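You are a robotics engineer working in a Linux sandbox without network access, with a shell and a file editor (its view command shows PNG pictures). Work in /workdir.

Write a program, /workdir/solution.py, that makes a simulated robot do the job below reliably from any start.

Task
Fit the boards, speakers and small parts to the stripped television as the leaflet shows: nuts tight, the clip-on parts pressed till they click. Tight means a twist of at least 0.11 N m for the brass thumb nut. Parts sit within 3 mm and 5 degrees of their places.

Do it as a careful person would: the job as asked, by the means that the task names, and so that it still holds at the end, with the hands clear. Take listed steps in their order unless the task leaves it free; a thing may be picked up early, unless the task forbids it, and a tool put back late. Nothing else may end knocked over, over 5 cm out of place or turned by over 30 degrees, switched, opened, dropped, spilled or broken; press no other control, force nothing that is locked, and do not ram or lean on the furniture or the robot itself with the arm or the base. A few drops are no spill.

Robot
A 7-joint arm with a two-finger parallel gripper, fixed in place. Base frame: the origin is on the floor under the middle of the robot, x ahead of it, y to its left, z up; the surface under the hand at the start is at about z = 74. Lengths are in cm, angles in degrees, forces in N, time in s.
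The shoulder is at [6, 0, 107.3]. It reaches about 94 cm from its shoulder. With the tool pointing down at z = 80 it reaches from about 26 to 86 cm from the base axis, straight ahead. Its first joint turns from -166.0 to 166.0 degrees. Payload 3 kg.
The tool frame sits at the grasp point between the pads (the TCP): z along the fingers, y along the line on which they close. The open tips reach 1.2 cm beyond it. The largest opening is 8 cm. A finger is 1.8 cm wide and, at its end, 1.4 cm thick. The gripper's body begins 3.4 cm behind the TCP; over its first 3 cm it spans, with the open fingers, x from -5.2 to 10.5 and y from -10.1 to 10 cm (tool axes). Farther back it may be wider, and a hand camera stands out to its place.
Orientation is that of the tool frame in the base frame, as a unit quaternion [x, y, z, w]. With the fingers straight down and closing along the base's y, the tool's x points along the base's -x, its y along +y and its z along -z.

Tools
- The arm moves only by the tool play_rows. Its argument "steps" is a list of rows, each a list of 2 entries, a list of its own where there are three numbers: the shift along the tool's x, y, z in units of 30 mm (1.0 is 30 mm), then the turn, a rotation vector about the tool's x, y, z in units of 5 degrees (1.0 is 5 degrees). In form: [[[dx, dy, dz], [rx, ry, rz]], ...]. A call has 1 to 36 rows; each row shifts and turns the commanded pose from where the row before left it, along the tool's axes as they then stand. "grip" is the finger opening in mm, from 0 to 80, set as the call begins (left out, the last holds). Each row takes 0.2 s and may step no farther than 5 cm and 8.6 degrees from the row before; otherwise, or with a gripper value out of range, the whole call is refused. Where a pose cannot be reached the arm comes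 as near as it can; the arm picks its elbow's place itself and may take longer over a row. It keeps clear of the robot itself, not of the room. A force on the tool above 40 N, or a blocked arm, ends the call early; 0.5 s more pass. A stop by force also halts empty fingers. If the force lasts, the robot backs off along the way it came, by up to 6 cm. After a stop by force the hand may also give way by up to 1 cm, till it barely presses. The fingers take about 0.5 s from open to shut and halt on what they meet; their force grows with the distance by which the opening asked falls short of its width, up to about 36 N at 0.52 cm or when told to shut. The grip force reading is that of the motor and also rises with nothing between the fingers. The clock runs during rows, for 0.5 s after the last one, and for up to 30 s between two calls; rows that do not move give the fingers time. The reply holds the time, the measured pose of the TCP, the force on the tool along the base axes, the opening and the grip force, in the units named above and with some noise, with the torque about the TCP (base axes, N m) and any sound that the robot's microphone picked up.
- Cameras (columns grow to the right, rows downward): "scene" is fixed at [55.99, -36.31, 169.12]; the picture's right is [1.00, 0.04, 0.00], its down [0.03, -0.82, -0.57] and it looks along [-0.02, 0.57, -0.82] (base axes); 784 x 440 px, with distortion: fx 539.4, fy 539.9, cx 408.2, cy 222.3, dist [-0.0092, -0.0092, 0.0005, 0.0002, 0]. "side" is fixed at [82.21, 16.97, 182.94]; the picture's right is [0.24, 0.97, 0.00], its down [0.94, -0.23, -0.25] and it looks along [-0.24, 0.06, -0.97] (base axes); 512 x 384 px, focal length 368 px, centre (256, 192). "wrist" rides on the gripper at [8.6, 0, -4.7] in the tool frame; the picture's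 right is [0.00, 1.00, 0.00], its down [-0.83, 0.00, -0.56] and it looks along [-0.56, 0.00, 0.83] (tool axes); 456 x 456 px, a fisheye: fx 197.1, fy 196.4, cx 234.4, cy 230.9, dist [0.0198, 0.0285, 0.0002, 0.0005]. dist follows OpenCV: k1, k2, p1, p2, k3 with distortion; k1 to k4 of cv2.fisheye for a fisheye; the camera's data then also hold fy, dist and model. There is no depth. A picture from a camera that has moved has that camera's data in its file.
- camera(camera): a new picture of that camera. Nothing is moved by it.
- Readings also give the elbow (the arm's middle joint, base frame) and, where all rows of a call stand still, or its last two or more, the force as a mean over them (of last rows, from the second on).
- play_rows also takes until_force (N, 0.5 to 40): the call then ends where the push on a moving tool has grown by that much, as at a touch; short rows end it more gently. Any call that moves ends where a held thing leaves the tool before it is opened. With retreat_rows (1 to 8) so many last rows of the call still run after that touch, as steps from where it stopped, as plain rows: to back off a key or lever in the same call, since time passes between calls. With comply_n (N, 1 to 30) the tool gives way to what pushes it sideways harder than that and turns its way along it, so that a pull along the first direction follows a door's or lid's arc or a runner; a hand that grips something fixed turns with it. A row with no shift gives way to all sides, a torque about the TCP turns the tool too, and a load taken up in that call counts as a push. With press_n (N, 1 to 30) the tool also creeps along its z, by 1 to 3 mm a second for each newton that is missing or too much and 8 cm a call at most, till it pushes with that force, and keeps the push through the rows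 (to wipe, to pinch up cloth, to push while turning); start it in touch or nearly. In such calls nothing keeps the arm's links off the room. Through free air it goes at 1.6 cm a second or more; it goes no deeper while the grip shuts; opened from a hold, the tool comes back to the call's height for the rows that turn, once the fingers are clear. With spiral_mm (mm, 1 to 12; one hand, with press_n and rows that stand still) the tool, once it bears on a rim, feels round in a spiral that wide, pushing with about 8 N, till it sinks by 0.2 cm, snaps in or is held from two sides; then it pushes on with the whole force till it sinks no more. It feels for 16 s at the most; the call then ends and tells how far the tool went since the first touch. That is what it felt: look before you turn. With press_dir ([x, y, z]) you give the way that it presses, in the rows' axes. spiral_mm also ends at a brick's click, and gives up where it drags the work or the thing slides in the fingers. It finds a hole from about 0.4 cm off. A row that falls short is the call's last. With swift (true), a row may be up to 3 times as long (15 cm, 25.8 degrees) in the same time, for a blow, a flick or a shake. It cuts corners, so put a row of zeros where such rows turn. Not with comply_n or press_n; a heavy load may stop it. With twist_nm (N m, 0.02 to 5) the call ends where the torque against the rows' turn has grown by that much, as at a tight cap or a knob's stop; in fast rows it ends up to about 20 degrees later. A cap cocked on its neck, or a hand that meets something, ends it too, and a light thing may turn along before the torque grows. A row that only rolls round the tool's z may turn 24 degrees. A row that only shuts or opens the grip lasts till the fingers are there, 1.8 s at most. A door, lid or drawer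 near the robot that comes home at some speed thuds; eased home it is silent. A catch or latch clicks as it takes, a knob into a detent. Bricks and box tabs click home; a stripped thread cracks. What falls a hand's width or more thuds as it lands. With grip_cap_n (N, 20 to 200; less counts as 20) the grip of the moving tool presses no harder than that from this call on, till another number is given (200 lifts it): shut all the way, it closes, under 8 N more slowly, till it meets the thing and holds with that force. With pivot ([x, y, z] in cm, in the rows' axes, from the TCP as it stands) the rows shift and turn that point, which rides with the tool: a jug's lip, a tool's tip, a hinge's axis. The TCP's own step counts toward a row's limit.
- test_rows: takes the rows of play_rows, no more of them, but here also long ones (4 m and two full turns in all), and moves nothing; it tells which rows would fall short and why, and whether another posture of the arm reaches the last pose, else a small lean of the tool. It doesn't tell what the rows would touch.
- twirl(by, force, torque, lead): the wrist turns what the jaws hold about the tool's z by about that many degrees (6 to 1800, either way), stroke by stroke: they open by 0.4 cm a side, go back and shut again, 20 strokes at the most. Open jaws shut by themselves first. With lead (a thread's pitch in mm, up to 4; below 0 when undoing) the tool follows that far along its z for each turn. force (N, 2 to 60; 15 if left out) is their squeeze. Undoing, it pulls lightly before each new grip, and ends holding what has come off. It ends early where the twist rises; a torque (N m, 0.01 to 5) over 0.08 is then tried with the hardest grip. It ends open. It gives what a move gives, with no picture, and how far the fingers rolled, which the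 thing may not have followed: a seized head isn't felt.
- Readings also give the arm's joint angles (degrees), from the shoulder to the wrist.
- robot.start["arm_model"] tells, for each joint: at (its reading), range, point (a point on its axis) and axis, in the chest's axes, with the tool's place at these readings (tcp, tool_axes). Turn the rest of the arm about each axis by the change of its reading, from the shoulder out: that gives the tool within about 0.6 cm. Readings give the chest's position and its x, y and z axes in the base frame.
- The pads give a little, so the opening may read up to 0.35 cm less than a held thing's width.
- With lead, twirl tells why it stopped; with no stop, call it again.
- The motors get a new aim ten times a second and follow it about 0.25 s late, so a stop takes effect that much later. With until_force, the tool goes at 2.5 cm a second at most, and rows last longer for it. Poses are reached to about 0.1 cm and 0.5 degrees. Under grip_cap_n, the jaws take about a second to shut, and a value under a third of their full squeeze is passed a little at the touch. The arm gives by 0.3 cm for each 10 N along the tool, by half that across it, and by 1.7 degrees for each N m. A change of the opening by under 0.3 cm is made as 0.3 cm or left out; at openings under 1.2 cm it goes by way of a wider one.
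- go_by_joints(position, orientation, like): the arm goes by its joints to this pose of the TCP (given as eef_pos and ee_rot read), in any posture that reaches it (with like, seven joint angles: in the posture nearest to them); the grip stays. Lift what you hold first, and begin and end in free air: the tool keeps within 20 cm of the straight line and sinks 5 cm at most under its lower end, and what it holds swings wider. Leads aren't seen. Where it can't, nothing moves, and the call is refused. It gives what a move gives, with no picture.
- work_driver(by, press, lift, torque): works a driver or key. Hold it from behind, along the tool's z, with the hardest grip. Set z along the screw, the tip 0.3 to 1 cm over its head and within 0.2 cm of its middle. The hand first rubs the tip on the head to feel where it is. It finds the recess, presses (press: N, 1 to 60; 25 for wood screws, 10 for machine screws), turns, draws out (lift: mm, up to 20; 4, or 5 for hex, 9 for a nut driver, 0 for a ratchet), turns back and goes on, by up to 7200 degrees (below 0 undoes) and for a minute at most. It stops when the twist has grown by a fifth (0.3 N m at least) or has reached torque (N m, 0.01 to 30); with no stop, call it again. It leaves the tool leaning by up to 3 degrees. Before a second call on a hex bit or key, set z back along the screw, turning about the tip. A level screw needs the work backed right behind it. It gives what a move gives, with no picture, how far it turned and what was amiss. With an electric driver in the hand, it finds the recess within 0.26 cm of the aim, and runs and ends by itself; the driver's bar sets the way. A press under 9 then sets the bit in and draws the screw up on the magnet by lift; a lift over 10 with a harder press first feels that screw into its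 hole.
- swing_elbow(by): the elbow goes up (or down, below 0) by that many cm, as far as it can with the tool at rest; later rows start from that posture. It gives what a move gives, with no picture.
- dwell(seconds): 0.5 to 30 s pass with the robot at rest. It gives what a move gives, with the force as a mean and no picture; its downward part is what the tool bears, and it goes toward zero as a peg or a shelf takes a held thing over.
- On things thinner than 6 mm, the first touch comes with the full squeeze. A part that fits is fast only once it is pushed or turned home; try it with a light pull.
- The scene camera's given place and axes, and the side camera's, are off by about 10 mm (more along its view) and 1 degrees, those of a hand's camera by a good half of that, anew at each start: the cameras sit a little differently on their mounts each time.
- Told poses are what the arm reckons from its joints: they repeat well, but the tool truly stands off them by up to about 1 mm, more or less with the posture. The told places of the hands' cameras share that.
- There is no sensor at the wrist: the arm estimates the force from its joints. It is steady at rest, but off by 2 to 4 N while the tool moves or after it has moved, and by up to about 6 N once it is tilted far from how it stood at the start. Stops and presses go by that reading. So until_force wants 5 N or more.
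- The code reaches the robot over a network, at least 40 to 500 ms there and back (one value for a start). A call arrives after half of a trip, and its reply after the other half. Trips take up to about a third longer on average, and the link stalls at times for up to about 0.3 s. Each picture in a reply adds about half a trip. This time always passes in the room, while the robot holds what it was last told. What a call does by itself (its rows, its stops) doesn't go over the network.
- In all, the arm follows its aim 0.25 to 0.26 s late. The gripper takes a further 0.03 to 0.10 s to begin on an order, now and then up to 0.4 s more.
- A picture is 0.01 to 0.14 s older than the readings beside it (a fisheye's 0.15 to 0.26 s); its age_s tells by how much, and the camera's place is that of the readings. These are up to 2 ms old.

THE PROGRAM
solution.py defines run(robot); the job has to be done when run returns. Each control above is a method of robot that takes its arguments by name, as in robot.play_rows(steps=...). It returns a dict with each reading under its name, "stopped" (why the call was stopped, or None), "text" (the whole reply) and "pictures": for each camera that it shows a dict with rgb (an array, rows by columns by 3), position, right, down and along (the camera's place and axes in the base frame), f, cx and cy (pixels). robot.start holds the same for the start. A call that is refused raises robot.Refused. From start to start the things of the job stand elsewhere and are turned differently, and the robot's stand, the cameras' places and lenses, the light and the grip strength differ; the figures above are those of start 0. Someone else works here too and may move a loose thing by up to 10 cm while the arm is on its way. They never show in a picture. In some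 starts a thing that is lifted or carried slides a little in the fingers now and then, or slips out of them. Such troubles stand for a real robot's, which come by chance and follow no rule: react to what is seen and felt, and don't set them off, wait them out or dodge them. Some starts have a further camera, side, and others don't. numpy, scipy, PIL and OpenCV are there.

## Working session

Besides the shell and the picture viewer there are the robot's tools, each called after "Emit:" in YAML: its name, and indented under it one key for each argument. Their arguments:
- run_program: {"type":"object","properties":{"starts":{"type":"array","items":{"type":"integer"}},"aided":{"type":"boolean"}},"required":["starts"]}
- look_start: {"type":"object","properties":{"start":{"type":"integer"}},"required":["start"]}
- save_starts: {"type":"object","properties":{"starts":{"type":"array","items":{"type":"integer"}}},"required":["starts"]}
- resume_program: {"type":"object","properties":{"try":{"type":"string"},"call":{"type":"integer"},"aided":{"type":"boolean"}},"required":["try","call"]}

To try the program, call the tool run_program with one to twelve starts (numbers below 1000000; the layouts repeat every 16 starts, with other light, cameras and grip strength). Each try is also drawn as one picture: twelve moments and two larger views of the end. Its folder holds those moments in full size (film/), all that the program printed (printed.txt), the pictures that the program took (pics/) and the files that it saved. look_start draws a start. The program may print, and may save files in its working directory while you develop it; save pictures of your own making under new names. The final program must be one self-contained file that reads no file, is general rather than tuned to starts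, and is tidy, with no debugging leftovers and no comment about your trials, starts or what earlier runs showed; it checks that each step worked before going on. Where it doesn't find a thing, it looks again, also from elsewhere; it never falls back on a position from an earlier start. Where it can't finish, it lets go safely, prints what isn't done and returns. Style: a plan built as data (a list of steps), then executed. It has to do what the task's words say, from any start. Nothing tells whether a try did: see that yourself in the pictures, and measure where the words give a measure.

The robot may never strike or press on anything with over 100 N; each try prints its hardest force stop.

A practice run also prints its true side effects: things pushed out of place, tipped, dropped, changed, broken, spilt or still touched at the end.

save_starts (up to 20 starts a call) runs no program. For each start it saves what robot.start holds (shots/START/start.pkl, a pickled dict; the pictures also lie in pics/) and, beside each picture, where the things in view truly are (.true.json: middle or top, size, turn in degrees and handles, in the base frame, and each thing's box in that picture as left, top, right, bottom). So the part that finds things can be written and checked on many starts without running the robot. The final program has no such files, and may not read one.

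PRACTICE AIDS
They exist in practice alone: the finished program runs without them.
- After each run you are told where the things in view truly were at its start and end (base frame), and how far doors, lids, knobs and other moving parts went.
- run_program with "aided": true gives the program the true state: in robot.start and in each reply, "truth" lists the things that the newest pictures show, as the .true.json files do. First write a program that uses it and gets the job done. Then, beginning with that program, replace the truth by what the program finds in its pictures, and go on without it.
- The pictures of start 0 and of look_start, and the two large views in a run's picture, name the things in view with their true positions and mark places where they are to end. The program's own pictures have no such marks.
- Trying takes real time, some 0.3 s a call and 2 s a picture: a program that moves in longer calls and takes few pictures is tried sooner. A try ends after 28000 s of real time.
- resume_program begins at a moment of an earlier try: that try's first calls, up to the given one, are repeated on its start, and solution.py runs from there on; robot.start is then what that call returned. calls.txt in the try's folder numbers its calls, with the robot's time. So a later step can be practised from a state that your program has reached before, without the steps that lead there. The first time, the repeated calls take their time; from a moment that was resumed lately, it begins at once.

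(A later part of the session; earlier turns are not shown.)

```bash
cd /workdir/dev; ls -la; wc -l m*.py; cat build.py
```

```text
total 324
drwxr-xr-x 3 agent agent  4096 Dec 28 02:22 .
drwxr-xr-x 8 agent agent  4096 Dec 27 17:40 ..
-rw-r--r-- 1 agent agent  2158 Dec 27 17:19 ba.py
drwxr-xr-x 2 agent agent  4096 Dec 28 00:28 bak
-rw-r--r-- 1 agent agent  3507 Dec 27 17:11 base.py
-rw-r--r-- 1 agent agent   529 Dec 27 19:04 build.py
-rw-r--r-- 1 agent agent   864 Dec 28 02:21 c_b.py
-rw-r--r-- 1 agent agent  1065 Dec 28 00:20 c_cal.py
-rw-r--r-- 1 agent agent   617 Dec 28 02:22 c_cl.py
-rw-r--r-- 1 agent agent   909 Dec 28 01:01 c_d.py
-rw-r--r-- 1 agent agent  1413 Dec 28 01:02 c_d2.py
-rw-r--r-- 1 agent agent  1669 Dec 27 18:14 c_find.py
-rw-r--r-- 1 agent agent  1823 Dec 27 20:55 c_held.py
-rw-r--r-- 1 agent agent   767 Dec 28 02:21 c_id.py
-rw-r--r-- 1 agent agent  3747 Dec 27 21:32 c_plan.py
-rw-r--r-- 1 agent agent  1283 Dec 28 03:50 c_q.py
-rw-r--r-- 1 agent agent  1440 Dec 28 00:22 c_sp.py
-rw-r--r-- 1 agent agent  1263 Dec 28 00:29 c_st.py
-rw-r--r-- 1 agent agent  1208 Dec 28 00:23 dp.py
-rw-r--r-- 1 agent agent  1036 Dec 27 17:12 e1.py
-rw-r--r-- 1 agent agent   589 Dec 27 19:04 e10.py
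-rw-r--r-- 1 agent agent   966 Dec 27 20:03 e11.py
-rw-r--r-- 1 agent agent  2319 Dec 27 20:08 e12.py
-rw-r--r-- 1 agent agent   869 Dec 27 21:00 e13.py
-rw-r--r-- 1 agent agent   747 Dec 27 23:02 e14.py
-rw-r--r-- 1 agent agent     0 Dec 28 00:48 e15.py
-rw-r--r-- 1 agent agent   851 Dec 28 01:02 e16.py
-rw-r--r-- 1 agent agent  1542 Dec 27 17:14 e2.py
-rw-r--r-- 1 agent agent   840 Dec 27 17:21 e3.py
-rw-r--r-- 1 agent agent  1803 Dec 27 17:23 e4.py
-rw-r--r-- 1 agent agent  1293 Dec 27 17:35 e5.py
-rw-r--r-- 1 agent agent   713 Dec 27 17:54 e6.py
-rw-r--r-- 1 agent agent   997 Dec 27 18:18 e7.py
-rw-r--r-- 1 agent agent  1274 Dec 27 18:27 e8.py
-rw-r--r-- 1 agent agent  1002 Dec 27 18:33 e9.py
-rw-r--r-- 1 agent agent  1229 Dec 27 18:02 f_parts.py
-rw-r--r-- 1 agent agent  1492 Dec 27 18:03 f_parts2.py
-rw-r--r-- 1 agent agent  2716 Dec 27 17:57 f_tv.py
-rw-r--r-- 1 agent agent   531 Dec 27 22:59 jq.py
-rw-r--r-- 1 agent agent  1646 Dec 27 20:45 lg.py
-rw-r--r-- 1 agent agent  4868 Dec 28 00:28 m0_core.py
-rw-r--r-- 1 agent agent  8192 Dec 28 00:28 m1_arm.py
-rw-r--r-- 1 agent agent  2506 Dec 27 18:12 m1b_stuff.py
-rw-r--r-- 1 agent agent 13026 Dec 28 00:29 m2_solid.py
-rw-r--r-- 1 agent agent  1889 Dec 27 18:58 m2b_models.py
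-rw-r--r-- 1 agent agent  1009 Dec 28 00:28 m2c_parts.py
-rw-r--r-- 1 agent agent  2202 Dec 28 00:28 m3_find.py
-rw-r--r-- 1 agent agent  6823 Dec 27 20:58 m3b_search.py
-rw-r--r-- 1 agent agent  7770 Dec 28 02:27 m3c_parts.py
-rw-r--r-- 1 agent agent 10245 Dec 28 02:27 m4_world.py
-rw-r--r-- 1 agent agent 15391 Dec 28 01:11 m5_hand.py
-rw-r--r-- 1 agent agent  8087 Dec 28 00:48 m6_eyes.py
-rw-r--r-- 1 agent agent  4157 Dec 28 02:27 m7_find.py
-rw-r--r-- 1 agent agent  8891 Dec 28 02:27 m8_handle.py
-rw-r--r-- 1 agent agent 12773 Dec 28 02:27 m9_fit.py
-rw-r--r-- 1 agent agent   423 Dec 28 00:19 pv.py
-rw-r--r-- 1 agent agent   620 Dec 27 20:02 rp.py
-rw-r--r-- 1 agent agent  3695 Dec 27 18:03 shapes.py
-rw-r--r-- 1 agent agent   827 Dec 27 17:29 show.py
-rw-r--r-- 1 agent agent 11268 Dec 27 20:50 t.py
-rw-r--r-- 1 agent agent  2852 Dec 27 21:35 x_rec.py
   151 m0_core.py
   165 m1_arm.py
    46 m1b_stuff.py
   249 m2_solid.py
    32 m2b_models.py
    12 m2c_parts.py
    46 m3_find.py
   111 m3b_search.py
   144 m3c_parts.py
   188 m4_world.py
   268 m5_hand.py
   158 m6_eyes.py
    84 m7_find.py
   172 m8_handle.py
   259 m9_fit.py
  2085 total
"build.py [extra dev files...]: modules + extras -> solution.py"
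import sys,glob
files=sorted(glob.glob('/workdir/dev/m[0-9]*_*.py')); dev=len(sys.argv)>1
if dev: files+=['/workdir/dev/x_rec.py']+['/workdir/dev/'+a for a in sys.argv[1:]]
src='\n'.join(open(f).read().strip('\n')+'\n\n' for f in files).rstrip('\n')+'\n'
if not dev: src=''.join(l for l in src.splitlines(True) if not l.rstrip().endswith('#dev'))
compile(src,'solution.py','exec'); open('/workdir/solution.py','w').write(src); print(len(src.splitlines()),'lines')
```

```bash
cd /workdir/dev; cat m0_core.py m1_arm.py m1b_stuff.py
```

```text
"""Refit the stripped television as its leaflet shows.

Everything is found with the wrist camera by fitting simple solid models to its pictures.
Lengths are in cm and poses are 4 x 4 matrices in the robot's base frame unless said otherwise.
"""
import collections
import contextlib
import functools
import itertools
import math
import re

import cv2
import numpy as np
from scipy.ndimage import distance_transform_edt
from scipy.spatial.transform import Rotation

X, Y, Z = np.eye(3)


class Trouble(Exception):
    """A step did not come off; the message says how."""


# ---------------------------------------------------------------- geometry

def unit(v):
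    v = np.asarray(v, float)
    return v / (np.linalg.norm(v, axis=-1, keepdims=True) + 1e-12)


def turn(axis, degrees):
    return Rotation.from_rotvec(np.asarray(axis, float) * math.radians(degrees)).as_matrix()


def pose(place=(0, 0, 0), axes=None):
    T = np.eye(4)
    T[:3, 3] = place
    if axes is not None:
        T[:3, :3] = axes
    return T


def inverse(T):
    return pose(-T[:3, :3].T @ T[:3, 3], T[:3, :3].T)


def apply(T, points):
    return np.asarray(points, float) @ T[:3, :3].T + T[:3, 3]


def shifted(T, by):
    return pose(T[:3, 3] + by, T[:3, :3])


def raised(T, by):
    return shifted(T, Z * by)


def twist(six):
    """The pose for a shift and a rotation vector."""
    return pose(six[:3], Rotation.from_rotvec(six[3:6]).as_matrix())


def gap(A, B):
    """Distance and angle (degrees) between two poses."""
    cosine = (np.trace(A[:3, :3].T @ B[:3, :3]) - 1) / 2
    return np.linalg.norm(A[:3, 3] - B[:3, 3]), math.degrees(math.acos(np.clip(cosine, -1, 1)))


def angle(a, b):
    return math.degrees(math.acos(np.clip(unit(a) @ unit(b), -1, 1)))


def swing(a, b):
    """The smallest rotation that takes direction a to direction b, as a rotation vector."""
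    return unit(np.cross(a, b)) * math.radians(angle(a, b))


def heading(v):
    return math.degrees(math.atan2(v[1], v[0]))


def downward(yaw):
    """Axes of the tool pointing down with its x (the camera's side) along a heading."""
    return turn(Z, yaw) @ np.diag([1.0, -1.0, -1.0])


# ---------------------------------------------------------------- pictures

class View:
    """A picture of the wrist camera. `told` is its told pose, `tool` the TCP's pose then."""

    def __init__(self, picture, tool, opening, mount):
        self.rgb = np.asarray(picture["rgb"])
        u, _, vt = np.linalg.svd(np.array([picture[k] for k in ("right", "down", "along")]).T)
        self.told = pose(apply(tool, CAMERA), u @ vt)
        self.tool, self.opening = tool, opening
        self.focal = np.array([picture["f"], picture.get("fy", picture["f"])])
        self.centre = np.array([picture["cx"], picture["cy"]])
        self.bend = [float(k) for k in picture["dist"][:4]]
        self.correct(mount)

    def correct(self, mount):
        """Apply the calibration: shift and turn of the camera, scale and shift of its picture."""
        self.T = self.told @ twist(mount)
        self.eye = self.T[:3, 3]
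        self.f = self.focal * (1 + mount[6])
        self.c = self.centre + mount[7:9]
        self.bundle = None

    def stretch(self, theta):
        t2, k = theta * theta, self.bend
        return 1 + t2 * (k[0] + t2 * (k[1] + t2 * (k[2] + t2 * k[3])))

    def pixel(self, q):
        """Column and row of points that are given in the camera's frame."""
        r = np.hypot(q[..., 0], q[..., 1]) + 1e-9
        theta = np.minimum(np.arctan2(r, q[..., 2]), 1.5)
        scale = theta * self.stretch(theta) / r
        return [q[..., k] * scale * float(self.f[k]) + float(self.c[k]) for k in (0, 1)]

    def project(self, points):
        return np.stack(self.pixel((points - self.eye) @ self.T[:3, :3]), -1)

    def rays(self, pixels):
        m = (np.asarray(pixels, float) - self.c) / self.f
        bent = np.hypot(m[..., 0], m[..., 1]) + 1e-9
        theta = bent
        for _ in range(10):
            theta = bent / self.stretch(theta)
        q = np.concatenate([m * (np.sin(theta) / bent)[..., None], np.cos(theta)[..., None]], -1)
        return q @ self.T[:3, :3].T


def sample(image, pixels):
    """Bilinear lookup of an image at an array of pixel positions."""
    flat = np.asarray(pixels, np.float32).reshape(-1, 2)
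    count, width = len(flat), 512
    padded = np.zeros((count // width + 1, width, 2), np.float32)
    padded.reshape(-1, 2)[:count] = flat
    out = cv2.remap(image, padded, None, cv2.INTER_LINEAR)
    return out.reshape(-1, *image.shape[2:])[:count].reshape(*pixels.shape[:-1], *image.shape[2:])


def plane_grid(T, x0, x1, y0, y1, step):
    """Points of a regular grid on the xy plane of T; rows run along y."""
    xs, ys = np.meshgrid(np.arange(x0, x1, step), np.arange(y0, y1, step))
    return apply(T, np.stack([xs, ys, np.zeros_like(xs)], -1))


# ---------------------------------------------------------------- the arm

STILL = [[0, 0, 0], [0, 0, 0]]
CAMERA = np.array([8.6, 0, -4.7])   # in the tool's frame


class Linkage:
    """The arm's joints, to tell beforehand which poses it takes with its elbow up."""

    def __init__(self, start):
        model, chest = start["arm_model"], np.array(start["chest position"])
        self.readings, self.limits = np.radians(model["at"]), np.radians(model["range"])
        self.points, self.axes = np.array(model["point"]) + chest, unit(model["axis"])
        self.tool = pose(model["tcp"] + chest, np.array(model["tool_axes"]).T)
        self.shoulder = self.points[1]

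    def forward(self, joints):
        """The tool's pose, and a point on each joint's axis and its direction."""
        spins = Rotation.from_rotvec(self.axes * (joints - self.readings)[:, None]).as_matrix()
        T, points, axes = np.eye(4), np.empty((7, 3)), np.empty((7, 3))
        for k, (point, spin) in enumerate(zip(self.points, spins)):
            points[k], axes[k] = apply(T, point), T[:3, :3] @ self.axes[k]
            T = T @ pose(point - spin @ point, spin)
        return T @ self.tool, points, axes

    def solve(self, T):
        """Joint angles in degrees for a pose, or None."""
        outward = heading(T[:3, 3] - 15 * T[:3, 2] - self.shoulder)
        roll = (heading(T[:3, 0] * 2 + np.cross(T[:3, 1], -Z)) - outward - 45) % 360 + 45
        joints = np.radians([outward, 45, 0, 90, 0, 45, 180 - roll])
        for _ in range(25):
            now, points, axes = self.forward(joints)
            spin = cv2.Rodrigues(T[:3, :3] @ now[:3, :3].T)[0].ravel()
            miss = np.concatenate([(T[:3, 3] - now[:3, 3]) / 30, spin, [-joints[2]]])
            if abs(miss).max() < 0.002:
                return np.degrees(joints)
            J = np.vstack([np.cross(axes, now[:3, 3] - points).T / 30, axes.T, np.eye(7)[2]])
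            change = np.linalg.solve(J.T @ J + 1e-4 * np.eye(7), J.T @ miss)
            joints = np.clip(joints + change / max(1, 2 * abs(change).max()), *self.limits.T)
        return None

    def strain(self, T):
        """0 for an easy pose, more toward the ends of the joints' ranges, infinite out of reach."""
        joints = self.solve(T) if np.linalg.norm(T[:3, 3] - 21 * T[:3, 2] - self.shoulder) < 83 else None
        if joints is None:
            return math.inf
        spare = np.minimum(joints - np.degrees(self.limits[:, 0]), np.degrees(self.limits[:, 1]) - joints)
        near_end = max(np.max(1 - spare / (20, 8, 20, 12, 20, 25, 30)), (50 - joints[3]) / 15, 0)
        bent_wrist = abs(math.sin(math.radians(joints[4]))) * max(1 - abs(joints[5]) / 50, 0)
        return math.inf if spare[6] < 8 or abs(joints[4]) > 95 else near_end + 2 * bent_wrist


class Arm:
    """Moves the tool through poses and keeps the latest readings."""

    def __init__(self, robot):
        self.robot = robot
        self.linkage = Linkage(robot.start)
        self.shoulder = self.linkage.shoulder
        self.mount = np.zeros(9)
        self.sounds = []
        self.read(robot.start)

    def read(self, reply):
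        self.reply = reply
        self.tool = pose(reply["eef_pos"], Rotation.from_quat(reply["ee_rot"]).as_matrix())
        self.opening = reply["gripper_width"]
        self.force = np.array(reply["contact_force"])
        self.sounds += re.findall("[a-z]+", str(reply.get("heard", "")))
        return reply

    @property
    def clicked(self):
        """Whether a clip has been heard to go home, and not to come out again, since the sounds were cleared."""
        return [sound for sound in self.sounds if sound in ("snap", "pop")][-1:] == ["snap"]

    def split(self, T):
        """A pose as place, lean from straight down, and roll counted from straight outward."""
        lean = swing(-Z, T[:3, 2])
        x = Rotation.from_rotvec(-lean).apply(T[:3, 0])
        roll = (heading(x) - heading(T[:3, 3] - self.shoulder) - 45) % 360 + 45
        return np.concatenate([T[:3, 3], lean, [roll]])

    def join(self, s):
        yaw = s[6] + heading(s[:3] - self.shoulder)
        return pose(s[:3], Rotation.from_rotvec(s[3:6]).as_matrix() @ downward(yaw))

    def between(self, A, B, step, degrees, eased=False):
        """Poses along the straight way from A to B, rolling the way that joint 7 allows."""
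        a, b = self.split(A), self.split(B)
        if gap(A, B)[1] < 25:
            b[6] = a[6] + (b[6] - a[6] + 180) % 360 - 180
        ends = [self.join(a + (b - a) * t) for t in np.linspace(0, 1, 5)]
        swept = 4 * max(gap(P, Q)[1] for P, Q in zip(ends, ends[1:]))
        count = max(gap(A, B)[0] / step, swept / degrees) * (1.5 if eased else 1)
        shares = np.linspace(0, 1, max(1, math.ceil(count)) + 1)[1:]
        if eased:
            shares = shares * shares * (3 - 2 * shares)
        states = a + (b - a) * shares[:, None]
        out = np.vstack([a, b, states])[:, :2] - self.shoulder[:2]
        radii = np.linalg.norm(out, axis=1)
        states[:, :2] += (unit(out) * np.maximum(min(*radii[:2], 36) - radii, 0)[:, None])[2:]
        return [self.join(state) for state in states]

    def rows(self, poses, step, degrees, eased=False, pause=0, start=None):
        rows, last = [], self.tool if start is None else start
        for goal in poses:
            rows += [STILL] * (pause if rows else 0)
            for T in self.between(last, goal, step, degrees, eased):
                D = inverse(last) @ T
                spin = Rotation.from_matrix(D[:3, :3]).as_rotvec(degrees=True)
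                rows.append([(D[:3, 3] / 3).tolist(), (spin / 5).tolist()])
                last = T
        return rows

    def play(self, rows, **options):
        """Play any number of rows; False if they were stopped."""
        for at in range(0, len(rows), 36):
            if self.read(self.robot.play_rows(steps=rows[at:at + 36], **options))["stopped"]:
                return False
        return True

    def go(self, *poses, step=4.5, degrees=8.0, eased=False, rest=0, **options):
        """Move through poses; False if the move was stopped or fell short."""
        done = self.play(self.rows(poses, step, degrees, eased, pause=1) + [STILL] * rest, **options)
        distance, off = gap(self.tool, poses[-1])
        return done and distance < 0.8 and off < 3

    def grip(self, opening):
        return self.play([STILL] * 4, grip=round(10 * float(opening), 1))

    def press(self, force, **options):
        """Push straight down."""
        return self.play([STILL] * 10, press_n=force, press_dir=(-self.tool[2, :3]).tolist(), **options)

    def roll(self, to, pace, **options):
        """Turn the tool about its z till joint 7 reads some angle; a greater one is clockwise from behind."""
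        degrees = to - self.reply["joint angles"][6]
        count = max(math.ceil(abs(degrees) / pace), 1)
        return self.play([[[0, 0, 0], [0, 0, degrees / 5 / count]]] * count, **options)

    def lift_elbow(self):
        """Bring the elbow back up if it has wandered aside."""
        joints = self.linkage.solve(self.tool)
        if joints is not None:
            sunk = self.linkage.forward(np.radians(joints))[1][3, 2] - self.reply["elbow"][2]
            if sunk > 5:
                self.read(self.robot.swing_elbow(by=sunk - 1))

    def untwist(self, height):
        """If the upper arm has rolled far round, rise to a height and take the usual posture there."""
        if abs(self.reply["joint angles"][2]) > 65:
            high = raised(self.tool, max(height - self.tool[2, 3], 0))
            joints = self.linkage.solve(high)
            if joints is not None and self.go(high, eased=True):
                with contextlib.suppress(self.robot.Refused):
                    self.read(self.robot.go_by_joints(
                        position=self.reply["eef_pos"], orientation=self.reply["ee_rot"], like=joints.tolist()))
            log("untwist", joints, self.reply["joint angles"], self.reply["stopped"])  #dev

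    def look(self):
        picture = self.robot.camera(camera="wrist")["pictures"]["wrist"]
        return View(picture, self.tool.copy(), self.opening, self.mount)


# ---------------------------------------------------------------- colours

# stuff: usual colour where it faces up, spread of its log brightness and of its hue, whether it mirrors
LOOKS = {
    "mat": ((75, 110, 98), 0.22, 0.035, False), "table": ((107, 133, 156), 0.25, 0.04, False),
    "steel": ((152, 159, 165), 0.27, 0.035, False), "metal": ((135, 137, 135), 0.3, 0.04, True),
    "black": ((13, 14, 15), 0.38, 0.06, False), "charcoal": ((49, 51, 51), 0.25, 0.04, False),
    "grey": ((78, 82, 84), 0.22, 0.04, False), "white": ((185, 187, 177), 0.25, 0.04, False),
    "brass": ((172, 143, 62), 0.38, 0.06, True), "yellow": ((160, 128, 38), 0.3, 0.06, False),
    "orange": ((155, 115, 38), 0.25, 0.06, False), "red": ((78, 46, 47), 0.27, 0.05, False),
    "green": ((74, 104, 74), 0.23, 0.05, False), "blue": ((44, 72, 116), 0.23, 0.06, False),
    "tan": ((147, 131, 85), 0.22, 0.045, False), "wood": ((125, 108, 72), 0.35, 0.06, False),
    "hole": ((35, 38, 35), 0.5, 0.12, False), "label": ((170, 177, 184), 0.4, 0.04, False),
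    "paper": ((200, 198, 178), 0.35, 0.05, False), "unknown": ((90, 90, 90), 0.8, 0.3, False),
}
STUFFS = list(LOOKS)
UNKNOWN = STUFFS.index("unknown")
COLOURS, BRIGHTNESS_SPREAD, HUE_SPREAD, MIRRORS = (np.array(column) for column in zip(*LOOKS.values()))
PLAIN = ~MIRRORS & (BRIGHTNESS_SPREAD < 0.39)


def log_colour(rgb):
    return np.log(np.asarray(rgb, np.float32) + 10)


def shades(colours):
    """Log colours as brightness and as hue, which is a complex number."""
    r, g, b = np.moveaxis(colours, -1, 0)
    return (r + g + b) / 3, (r - b) * 0.707 + (2 * g - r - b) * 0.408j


def likeness(shade, usual, spread, tint):
    """Log likelihood of shades about a usual one, whose hue may be stronger or paler; a stray one gets 0."""
    strength = abs(usual[1]) + 1e-6
    off = (shade[1] - usual[1]) * (np.conj(usual[1]) + 1e-6) / strength
    along = tint + 0.2 * strength
    misfit = ((shade[0] - usual[0]) / spread) ** 2 + (off.real / along) ** 2 + (off.imag / tint) ** 2
    return np.maximum(-misfit / 2 - np.log(spread * tint * along), 0)


def looks_like(shade, stuff, flank):
    """The likeness to stuffs that face up or, darker, aside."""
    brightness, hue = (a[stuff] for a in shades(log_colour(COLOURS)))
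    spread, tint = (a.astype(np.float32)[stuff] for a in (BRIGHTNESS_SPREAD, HUE_SPREAD))
    flank = np.asarray(flank, np.float32)
    return likeness(shade, (brightness - 0.4 * flank, hue), spread + 0.08 * flank, tint + 0.025 * flank)
```

```bash
cd /workdir/dev; cat m2_solid.py m2b_models.py m2c_parts.py m3_find.py
```

```text
# ---------------------------------------------------------------- solid models

def box(stuff, xs, ys, zs):
    return stuff, np.array([xs, ys, zs], float).T, -1


def block(stuff, x, y, length, width, zs):
    return box(stuff, (x - length / 2, x + length / 2), (y - width / 2, y + width / 2), zs)


def post(stuff, x, y, diameter, zs):
    return stuff, block(stuff, x, y, diameter, diameter, zs)[1], 2


def boss(stuff, x, z, diameter, ys):
    return stuff, np.array([(x - diameter / 2, x + diameter / 2), ys, (z - diameter / 2, z + diameter / 2)]).T, 1


class Solid:
    """A union of boxes and cylinders, each of one stuff."""

    def __init__(self, pieces):
        self.pieces = pieces
        self.stuff = np.array([STUFFS.index(p[0]) for p in pieces])
        ends = np.array([p[1] for p in pieces])
        self.mid, self.half = ends.mean(1), abs(ends[:, 1] - ends[:, 0]) / 2
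        self.axis = np.array([p[2] for p in pieces])
        self.round = (self.axis[:, None] >= 0) & (self.axis[:, None] != np.arange(3))
        self.low, self.high = (self.mid - self.half).min(0), (self.mid + self.half).max(0)
        self.centre, self.radius = (self.low + self.high) / 2, np.linalg.norm(self.high - self.low) / 2
        self.bulk = np.prod(self.high - self.low)

    def cast(self, eye, rays):
        """Depth, stuff and surface normal where each ray first meets the solid."""
        depth, stuff, normal = np.full(len(rays), np.inf), np.full(len(rays), -1), np.zeros(rays.shape)
        rays = np.where(abs(rays) < 1e-9, 1e-9, rays)
        offsets = self.mid - eye
        near = (offsets ** 2).sum(1)[:, None] - (offsets @ rays.T) ** 2 <= (self.half ** 2).sum(1)[:, None]
        for k in np.flatnonzero(near.any(1)):
            some = np.flatnonzero(near[k])
            start, way, curved = -offsets[k] / self.half[k], rays[some] / self.half[k], self.round[k]
            middle, spread = -start / way, 1 / abs(way)
            if curved.any():
                a, b = (way[:, curved] ** 2).sum(1), way[:, curved] @ start[curved]
                root = b * b - a * ((start[curved] ** 2).sum() - 1)
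                middle[:, curved] = (-b / a)[:, None]
                spread[:, curved] = (np.sign(root) * np.sqrt(abs(root)) / a)[:, None]
            enter = (middle - spread).max(1)
            hit = (enter < (middle + spread).min(1)) & (enter > 0) & (enter < depth[some])
            face = (middle - spread).argmax(1)[hit]
            spot = start + way[hit] * enter[hit, None]
            facing = np.where(curved[face][:, None], curved, np.eye(3)[face])
            depth[some[hit]], stuff[some[hit]], normal[some[hit]] = enter[hit], self.stuff[k], unit(spot * facing)
        return depth, stuff, normal

    def distance(self, points):
        """Signed distance of each point from the solid."""
        q = abs(points[:, None] - self.mid)
        radial = np.sqrt((q * q * self.round).sum(-1, keepdims=True))
        q = np.where(self.round, radial, q) - self.half
        outside = np.sqrt((np.maximum(q, 0) ** 2 / (1 + self.round)).sum(-1))
        return (outside + np.minimum(q.max(-1), 0)).min(1)

    def top(self, points):
        """Height of the solid's upper side over each point's x and y; -inf beside it."""
        over = (abs(points[..., None, :2] - self.mid[:, :2]) <= self.half[:, :2]).all(-1)
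        return np.where(over, self.mid[:, 2] + self.half[:, 2], -np.inf).max(-1)

    def edges(self, eye, spacing):
        """Points along the edges and outlines that face the eye, their directions and pieces."""
        found = []
        for k, (mid, half, axis) in enumerate(zip(self.mid, self.half, self.axis)):
            seen = (eye - mid) / half
            lines = []
            if axis < 0:
                for a in range(3):
                    b, c = (a + 1) % 3, (a + 2) % 3
                    for sb, sc in itertools.product((-1, 1), repeat=2):
                        if max(sb * seen[b], sc * seen[c]) > 1:
                            lines.append((a, sb * np.eye(3)[b] + sc * np.eye(3)[c]))
            else:
                b, c = np.eye(3)[(axis + 1) % 3], np.eye(3)[(axis + 2) % 3]
                t = np.linspace(0, 2 * np.pi, max(10, int(6.3 * (half @ b) / spacing)), endpoint=False)[:, None]
                ring = np.cos(t) * b + np.sin(t) * c
                for side in (-1, 1):
                    shown = (ring @ seen > 1) | (side * seen[axis] > 1)
                    found.append((k, ring[shown] + side * np.eye(3)[axis], (np.cos(t) * c - np.sin(t) * b)[shown]))
                far = math.hypot(seen @ b, seen @ c)
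                for side in (-1, 1) if far > 1 else ():
                    at = math.atan2(seen @ c, seen @ b) + side * math.acos(1 / far)
                    lines.append((axis, math.cos(at) * b + math.sin(at) * c))
            for a, base in lines:
                count = int(2 * half[a] / spacing + 0.3)
                steps = (np.arange(count)[:, None] * 2 + 1) / max(count, 1) - 1
                found.append((k, base + steps * np.eye(3)[a], np.tile(np.eye(3)[a], (count, 1))))
        piece = np.concatenate([np.full(len(f[1]), f[0]) for f in found])
        points = self.mid[piece] + self.half[piece] * np.concatenate([f[1] for f in found])
        return points, np.concatenate([f[2] for f in found]), piece


def cast_scene(scene, eye, rays):
    """Depth, stuff, normal and index of the thing met, for a list of (solid, pose)."""
    depth, normal = np.full(len(rays), np.inf), np.zeros(rays.shape)
    stuff, thing = np.full((2, len(rays)), -1)
    for index, (solid, T) in enumerate(scene):
        offset = apply(T, solid.centre) - eye
        some = np.flatnonzero(offset @ offset - (rays @ offset) ** 2 <= solid.radius ** 2)
        if len(some):
            d, s, n = solid.cast(apply(inverse(T), eye), rays[some] @ T[:3, :3])
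            first = d < depth[some]
            some = some[first]
            depth[some], stuff[some], normal[some], thing[some] = d[first], s[first], n[first] @ T[:3, :3].T, index
    return depth, stuff, normal, thing


class Bundle:
    """A fixed grid of rays from one eye that remembers where they met each posed solid."""

    def __init__(self, eye, rays):
        self.eye, self.shape, self.rays, self.known = eye, rays.shape[:2], rays.reshape(-1, 3), {}

    def cast(self, scene):
        """Depth, stuff and whether the surface faces aside, for each ray."""
        count = len(self.rays)
        depth, stuff, flank = np.full(count, np.inf), np.full(count, UNKNOWN), np.ones(count, bool)
        if len(self.known) > 3 * len(scene):
            self.known.clear()
        for solid, T in scene:
            key = solid.mid.tobytes(), T.tobytes()
                away, made_of, normal, _ = cast_scene([(solid, T)], self.eye, self.rays)
                met = np.flatnonzero(made_of >= 0)
                self.known[key] = met, away[met], made_of[met], normal[met, 2] < 0.5
            met, away, made_of, aside = self.known[key]
            first = away < depth[met]
            depth[met[first]], stuff[met[first]], flank[met[first]] = away[first], made_of[first], aside[first]
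        return [a.reshape(self.shape) for a in (depth, stuff, flank)]


def hand_in_view(opening):
    """What the hand hides from its camera, a little oversize, in the tool's frame."""
    pieces = [box("unknown", (-3, 3), (-10.5, 10.5), (-10, -3.3))]
    for side in (-1, 1):
        y = side * opening / 2
        pieces += [box("unknown", (-0.98, 0.98), (y - side * 0.03, y + side * 1.1), (-1.1, 0.95)),
                   box("unknown", (-1.15, 1.15), (y + side * 0.1, y + side * 2.7), (-3.4, -0.6))]
    return Solid(pieces)


# ---------------------------------------------------------------- fitting models to edges

def in_picture(view, pixels):
    return (np.linalg.norm(pixels - view.c, axis=-1) < 226) & (abs(pixels - 227.5) < 222).all(-1)


class Marks:
    """Where the edges of a posed solid are found in one view, within `reach` pixels of the model's."""

    def __init__(self, view, solid, T, others, reach, spacing=2.5):
        self.view = view
        eye = apply(inverse(T), view.eye)
        distance = max(solid.distance(eye[None])[0], 4) + 1
        points, ways, piece = solid.edges(eye, spacing * distance / view.f[0])
        world = apply(T, points)
        pixels = view.project(world)
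        along = view.project(world + 0.01 * ways @ T[:3, :3].T) - pixels
        span = np.linalg.norm(world - view.eye, axis=1)
        keep = in_picture(view, pixels) & (np.linalg.norm(along, axis=1) > 0.003 * view.f[0] / span)
        points, piece, pixels, along, span = (a[keep] for a in (points, piece, pixels, unit(along), span))
        across = along[:, ::-1] * (1, -1)
        scene = [(solid, T), (hand_in_view(view.opening), view.tool)] + others
        offsets = np.array([-2.6, -0.8, -0.03, 0.03, 0.8, 2.6])[:, None, None]
        met = cast_scene(scene, view.eye, view.rays(pixels + across * offsets).reshape(-1, 3))
        depth, stuff, normal, thing = (a.reshape(6, len(pixels), *a.shape[1:]) for a in met)
        stuff = np.where(stuff < 0, UNKNOWN, stuff)
        keep = (abs(depth[2:4] - span) < 0.012 * span).any(0) & (depth[2:4].min(0) > 0.988 * span) & (thing != 1).all(0)
        crease = ((normal[1] * normal[4]).sum(1) < 0.5) & (stuff == stuff[0]).all(0) & (thing == 0).all(0)
        keep &= (stuff[1] != stuff[4]) | (thing[1] != thing[4]) | crease
        self.points, self.piece, pixels, along, self.across = (a[keep] for a in (points, piece, pixels, along, across))
        self.search(pixels, along, stuff[1, keep], stuff[4, keep], reach)

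    def search(self, pixels, along, before, after, reach):
        steps = np.arange(-reach - 1, reach + 1.01, 0.5)
        spots = pixels[:, None] + self.across[:, None] * steps[:, None]
        image = self.view.rgb.astype(np.float32)
        colour = sum(sample(image, spots + along[:, None] * s) for s in (-1, 0, 1)) / 3
        slope = (colour[:, 2:] - colour[:, :-2]) / (colour.mean((1, 2), keepdims=True) * 0.6 + 30)
        expected = np.log(COLOURS[after] / COLOURS[before])
        known = (np.linalg.norm(expected, axis=1) > 0.5) & PLAIN[before] & PLAIN[after]
        signed = (slope * unit(COLOURS[after] - COLOURS[before])[:, None]).sum(-1)
        strength = np.where(known[:, None], np.maximum(signed, 0), np.linalg.norm(slope, axis=-1))
        left, middle, right = strength[:, :-2], strength[:, 1:-1], strength[:, 2:]
        offsets = steps[2:-2]
        merit = (middle >= left) * (middle > right) * np.sqrt(middle) * np.exp(-0.6 * (offsets / reach) ** 2)
        best = np.arange(len(pixels)), merit.argmax(1)
        peak = np.where(merit[best] > 0, middle[best], 0)
        fine = (left[best] - right[best]) / np.minimum(left[best] + right[best] - 2 * middle[best], -1e-6) / 4
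        self.pixels, self.offset = pixels, offsets[best[1]] + np.clip(fine, -0.25, 0.25)
        self.target = (pixels * self.across).sum(1) + self.offset
        self.weight = np.clip((peak - 0.04) / 0.2, 0, 1) * np.where(known, 1, 0.6)

    def errors(self, T):
        return (self.view.project(apply(T, self.points)) * self.across).sum(1) - self.target


def adjust(errors, weights, x, spread, tolerance):
    """Robust least squares for x, held toward zero by `spread`."""
    e = errors(x)
    J = np.stack([(errors(x + d) - e) / d.sum() for d in np.diag(spread * 1e-3)], 1) * spread
    start = x = x / spread
    for _ in range(8):
        now = e + J @ (x - start)
        w = 4 * weights / (1 + (now / tolerance) ** 2) ** 2
        H = J.T @ (J * w[:, None]) + np.eye(len(x))
        x = x - np.linalg.solve(H, J.T @ (w * now) + x)
    return x * spread


class Fit:
    """A pose fitted to edges: how many edge points were sought, and how many were found in their places.

    `share` counts each edge by its strength, `trace` counts faint ones in full.
    """

    def __init__(self, T, weights, errors):
        hits = np.exp(-(errors / 0.8) ** 2)
        self.T, self.found, self.sought = T, weights @ hits, len(weights) + 10
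        self.share, self.trace = self.found / self.sought, np.minimum(4 * weights, 1) @ hits / self.sought


def fit(views, solid, T, others, spread, reaches=(4, 2, 2), about=None):
    """Refine a pose by the edges in some views.

    `spread` says how far it may shift along and turn about (degrees) the axes of `about`, by default its middle.
    """
    spread = np.concatenate([spread[:3], np.radians(spread[3:])])
    about, x = T @ pose(solid.centre) if about is None else about, np.zeros(6)

    def posed(x):
        return about @ twist(x) @ inverse(about) @ T

    def errors(x):
        return np.concatenate([m.errors(posed(x)) for m in marks])

    for reach in reaches:
        marks = [Marks(view, solid, posed(x), others, reach) for view in views]
        weights = np.concatenate([m.weight for m in marks])
        x = adjust(errors, weights, x, spread, reach / 3.3)
    return Fit(posed(x), weights, errors(x))
# ---------------------------------------------------------------- the chassis and the bench

BOTH = (-1, 1)


def corners(x, y, dx, dy):
    return [(x + a * dx, y + b * dy) for b in (1, -1) for a in BOTH]


def pocket(stuff, x, y, length, width, height, walled=0.67, wall=0.25):
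    """Four low walls with open corners round a place for a part of the given size."""
    length, width = length + 0.08, width + 0.08
    return ([block(stuff, x, y + s * (width + wall) / 2, length * walled, wall, (0, height)) for s in BOTH]
            + [block(stuff, x + s * (length + wall) / 2, y, wall, width * walled, (0, height)) for s in BOTH])


STUDS = corners(10, 1.4, 6, 4)
CHASSIS = Solid(
    [block("steel", 0, -0.03, 41.2, 24.66, (-0.3, 0)), block("black", 0, -0.03, 41.4, 24.7, (-1.6, -0.3)),
     block("orange", 17.22, 10.33, 3.35, 1.73, (-0.1, 0.02)), block("label", 10.5, -6.4, 6.2, 2.7, (-0.1, 0.02)),
     box("green", (-12.63, 12.63), (9.74, 10.9), (-0.1, 0.03)), box("charcoal", (-13.3, 13.3), (10.9, 13.5), (-0.1, 0.05))]
    + pocket("black", 0, -10.6, 4.2, 1.6, 0.65) + pocket("black", -17, -5.5, 2.8, 1.8, 0.65)
    + pocket("metal", -7, -5.8, 2.2, 1.2, 0.4) + pocket("metal", -0.5, -4, 2.2, 1.2, 0.4)
    + pocket("metal", -2, 5.2, 7, 4.8, 0.5, walled=0.52)
    + [block("metal", -2 + s * 2.2, 5.2, 0.8, 2.4, (0, 0.4)) for s in BOTH]
    + [post("metal", -2 + s * 2.2, 5.2, 0.26, (0.4, 0.9)) for s in BOTH]
    + [post("metal", x, y, 0.36, (0, 1.9)) for x, y in STUDS]
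    + [post("metal", 12 * a + 3.85 * b, -10.4, 0.36, (0, 1.65)) for a in BOTH for b in BOTH]
    + [post("white", x, y, d, zs) for x, y in corners(-12.8, 2.2, 4.8, 3.6)
       for d, zs in ((0.9, (0, 0.92)), (0.3, (0.92, 1.65)))]
    + [block("black", 18.6, 1.4 + s * 5.68, 0.97, 0.28, (0, 1.73)) for s in BOTH]
    + [block("black", x, y, 0.23, 0.92, (0, 1.73)) for x, y in corners(18.6, 1.4, 0.37, 5.36)])
TABLE_TOP, MAT_TOP = -2.43, -1.63
BENCH = Solid(
    [box("table", (-85, 67), (-24.15, 50), (-5, TABLE_TOP)), box("wood", (-85, 67), (-24.6, -24.15), (-5, TABLE_TOP)),
     block("grey", 0, -21.2, 40, 1.2, (-2.5, TABLE_TOP + 0.01))]
    + [block(stuff, *outline, zs) for outline in ((0, -3.6, 90, 34), (58.4, 19, 17.2, 34.6))
       for stuff, zs in (("mat", (MAT_TOP - 0.05, MAT_TOP)), ("wood", (TABLE_TOP, MAT_TOP - 0.05)))]
    + [block("wood", x, 6.6, 0.8, 7.8, (MAT_TOP, MAT_TOP + 1)) for x in (-37.6, -32.4, 31.9, 37.1)]
    + [block("wood", x, -3.4, 0.6, 3, (MAT_TOP, MAT_TOP + 1)) for x in (-40.9, -39.1)]
    + [block("wood", x, -12.05, 0.5, 7, (MAT_TOP, MAT_TOP + 0.9)) for x in (41.05, 42.1)]
    + [box("unknown", (x - 1.5, x + 1.5), (y, 34), (MAT_TOP, -0.9)) for x, y in ((52.5, 8), (58.3, 6.7), (63.8, 4))])
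TRAY = 50.5, 2.5   # beyond this corner lie the leads, which stay where they are
ON_RAILS = [(x, y, MAT_TOP + 1) for x in (-35, 34.5) for y in (4.6, 6.6)]   # where a large board can lie
def spot_chassis(views):
    """Rough pose of the chassis, as a grey rectangle with green mat on three sides, and a score."""
    step, reach = 1.0, 120
    grid = plane_grid(pose(Z * 76.8), -reach, reach, -reach, reach, step)
    green, grey, seen = np.zeros((3, *grid.shape[:2]), np.float32)
    for view in views:
        pixels = view.project(grid)
        usable = (np.linalg.norm(pixels - view.c, axis=-1) < 215) & (pixels[..., 1] < 295)
        r, g, b = np.moveaxis(np.log(sample(view.rgb, pixels) + 6.0), -1, 0)
        green += usable * (g - np.maximum(r, b) > 0.07)
        grey += usable * (g - np.maximum(r, b) < 0.05) * (abs(b - r) < 0.22)
        seen += usable
    contrast = (green - grey) / np.maximum(seen, 1)
    best = (-1, None)
    for yaw in range(0, 360, 3):
        u, v, _ = np.moveaxis(plane_grid(pose(axes=turn(Z, -yaw)), -32, 33, -32, 33, step), -1, 0)
        inside = (abs(u) < 20.6) & (abs(v) < 12.2) & ~((abs(u) < 14) & (abs(v) < 6))
        around = (abs(u) < 26) & (v > -18) & (v < 11) & ((abs(u) > 21.2) | (v < -12.8))
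        kernel = around / around.sum() - inside / inside.sum()
        score = cv2.filter2D(contrast, -1, kernel.astype(np.float32), borderType=cv2.BORDER_CONSTANT)
        at = np.unravel_index(score.argmax(), score.shape)
        if score[at] > best[0]:
            best = (float(score[at]), pose(grid[at], turn(Z, yaw)))
    return best


def calibrate(views, frame):
    """The camera's true mount and the fit of the chassis, from views of the bare chassis; its height is known."""
    spread = np.array([0.6] * 3 + [0.012] * 3 + [0.004, 1.5, 1.5] + [2, 2, 1e-3, 1e-5, 1e-5, 0.05])
    x = np.zeros(len(spread))

    def posed(x):
        for view in views:
            view.correct(x[:9])
        return frame @ twist(x[9:])

    def errors(x):
        T = posed(x)
        return np.concatenate([m.errors(T) for m in marks])

    for reach in (20, 12, 8, 4, 2, 2):
        T = posed(x)
        marks = [Marks(view, CHASSIS, T, [], reach, spacing=3) for view in views]
        weights = np.concatenate([m.weight for m in marks])
        x = adjust(errors, weights, x, spread, reach / 3.3)
    return x[:9], Fit(posed(x), weights, errors(x))
```

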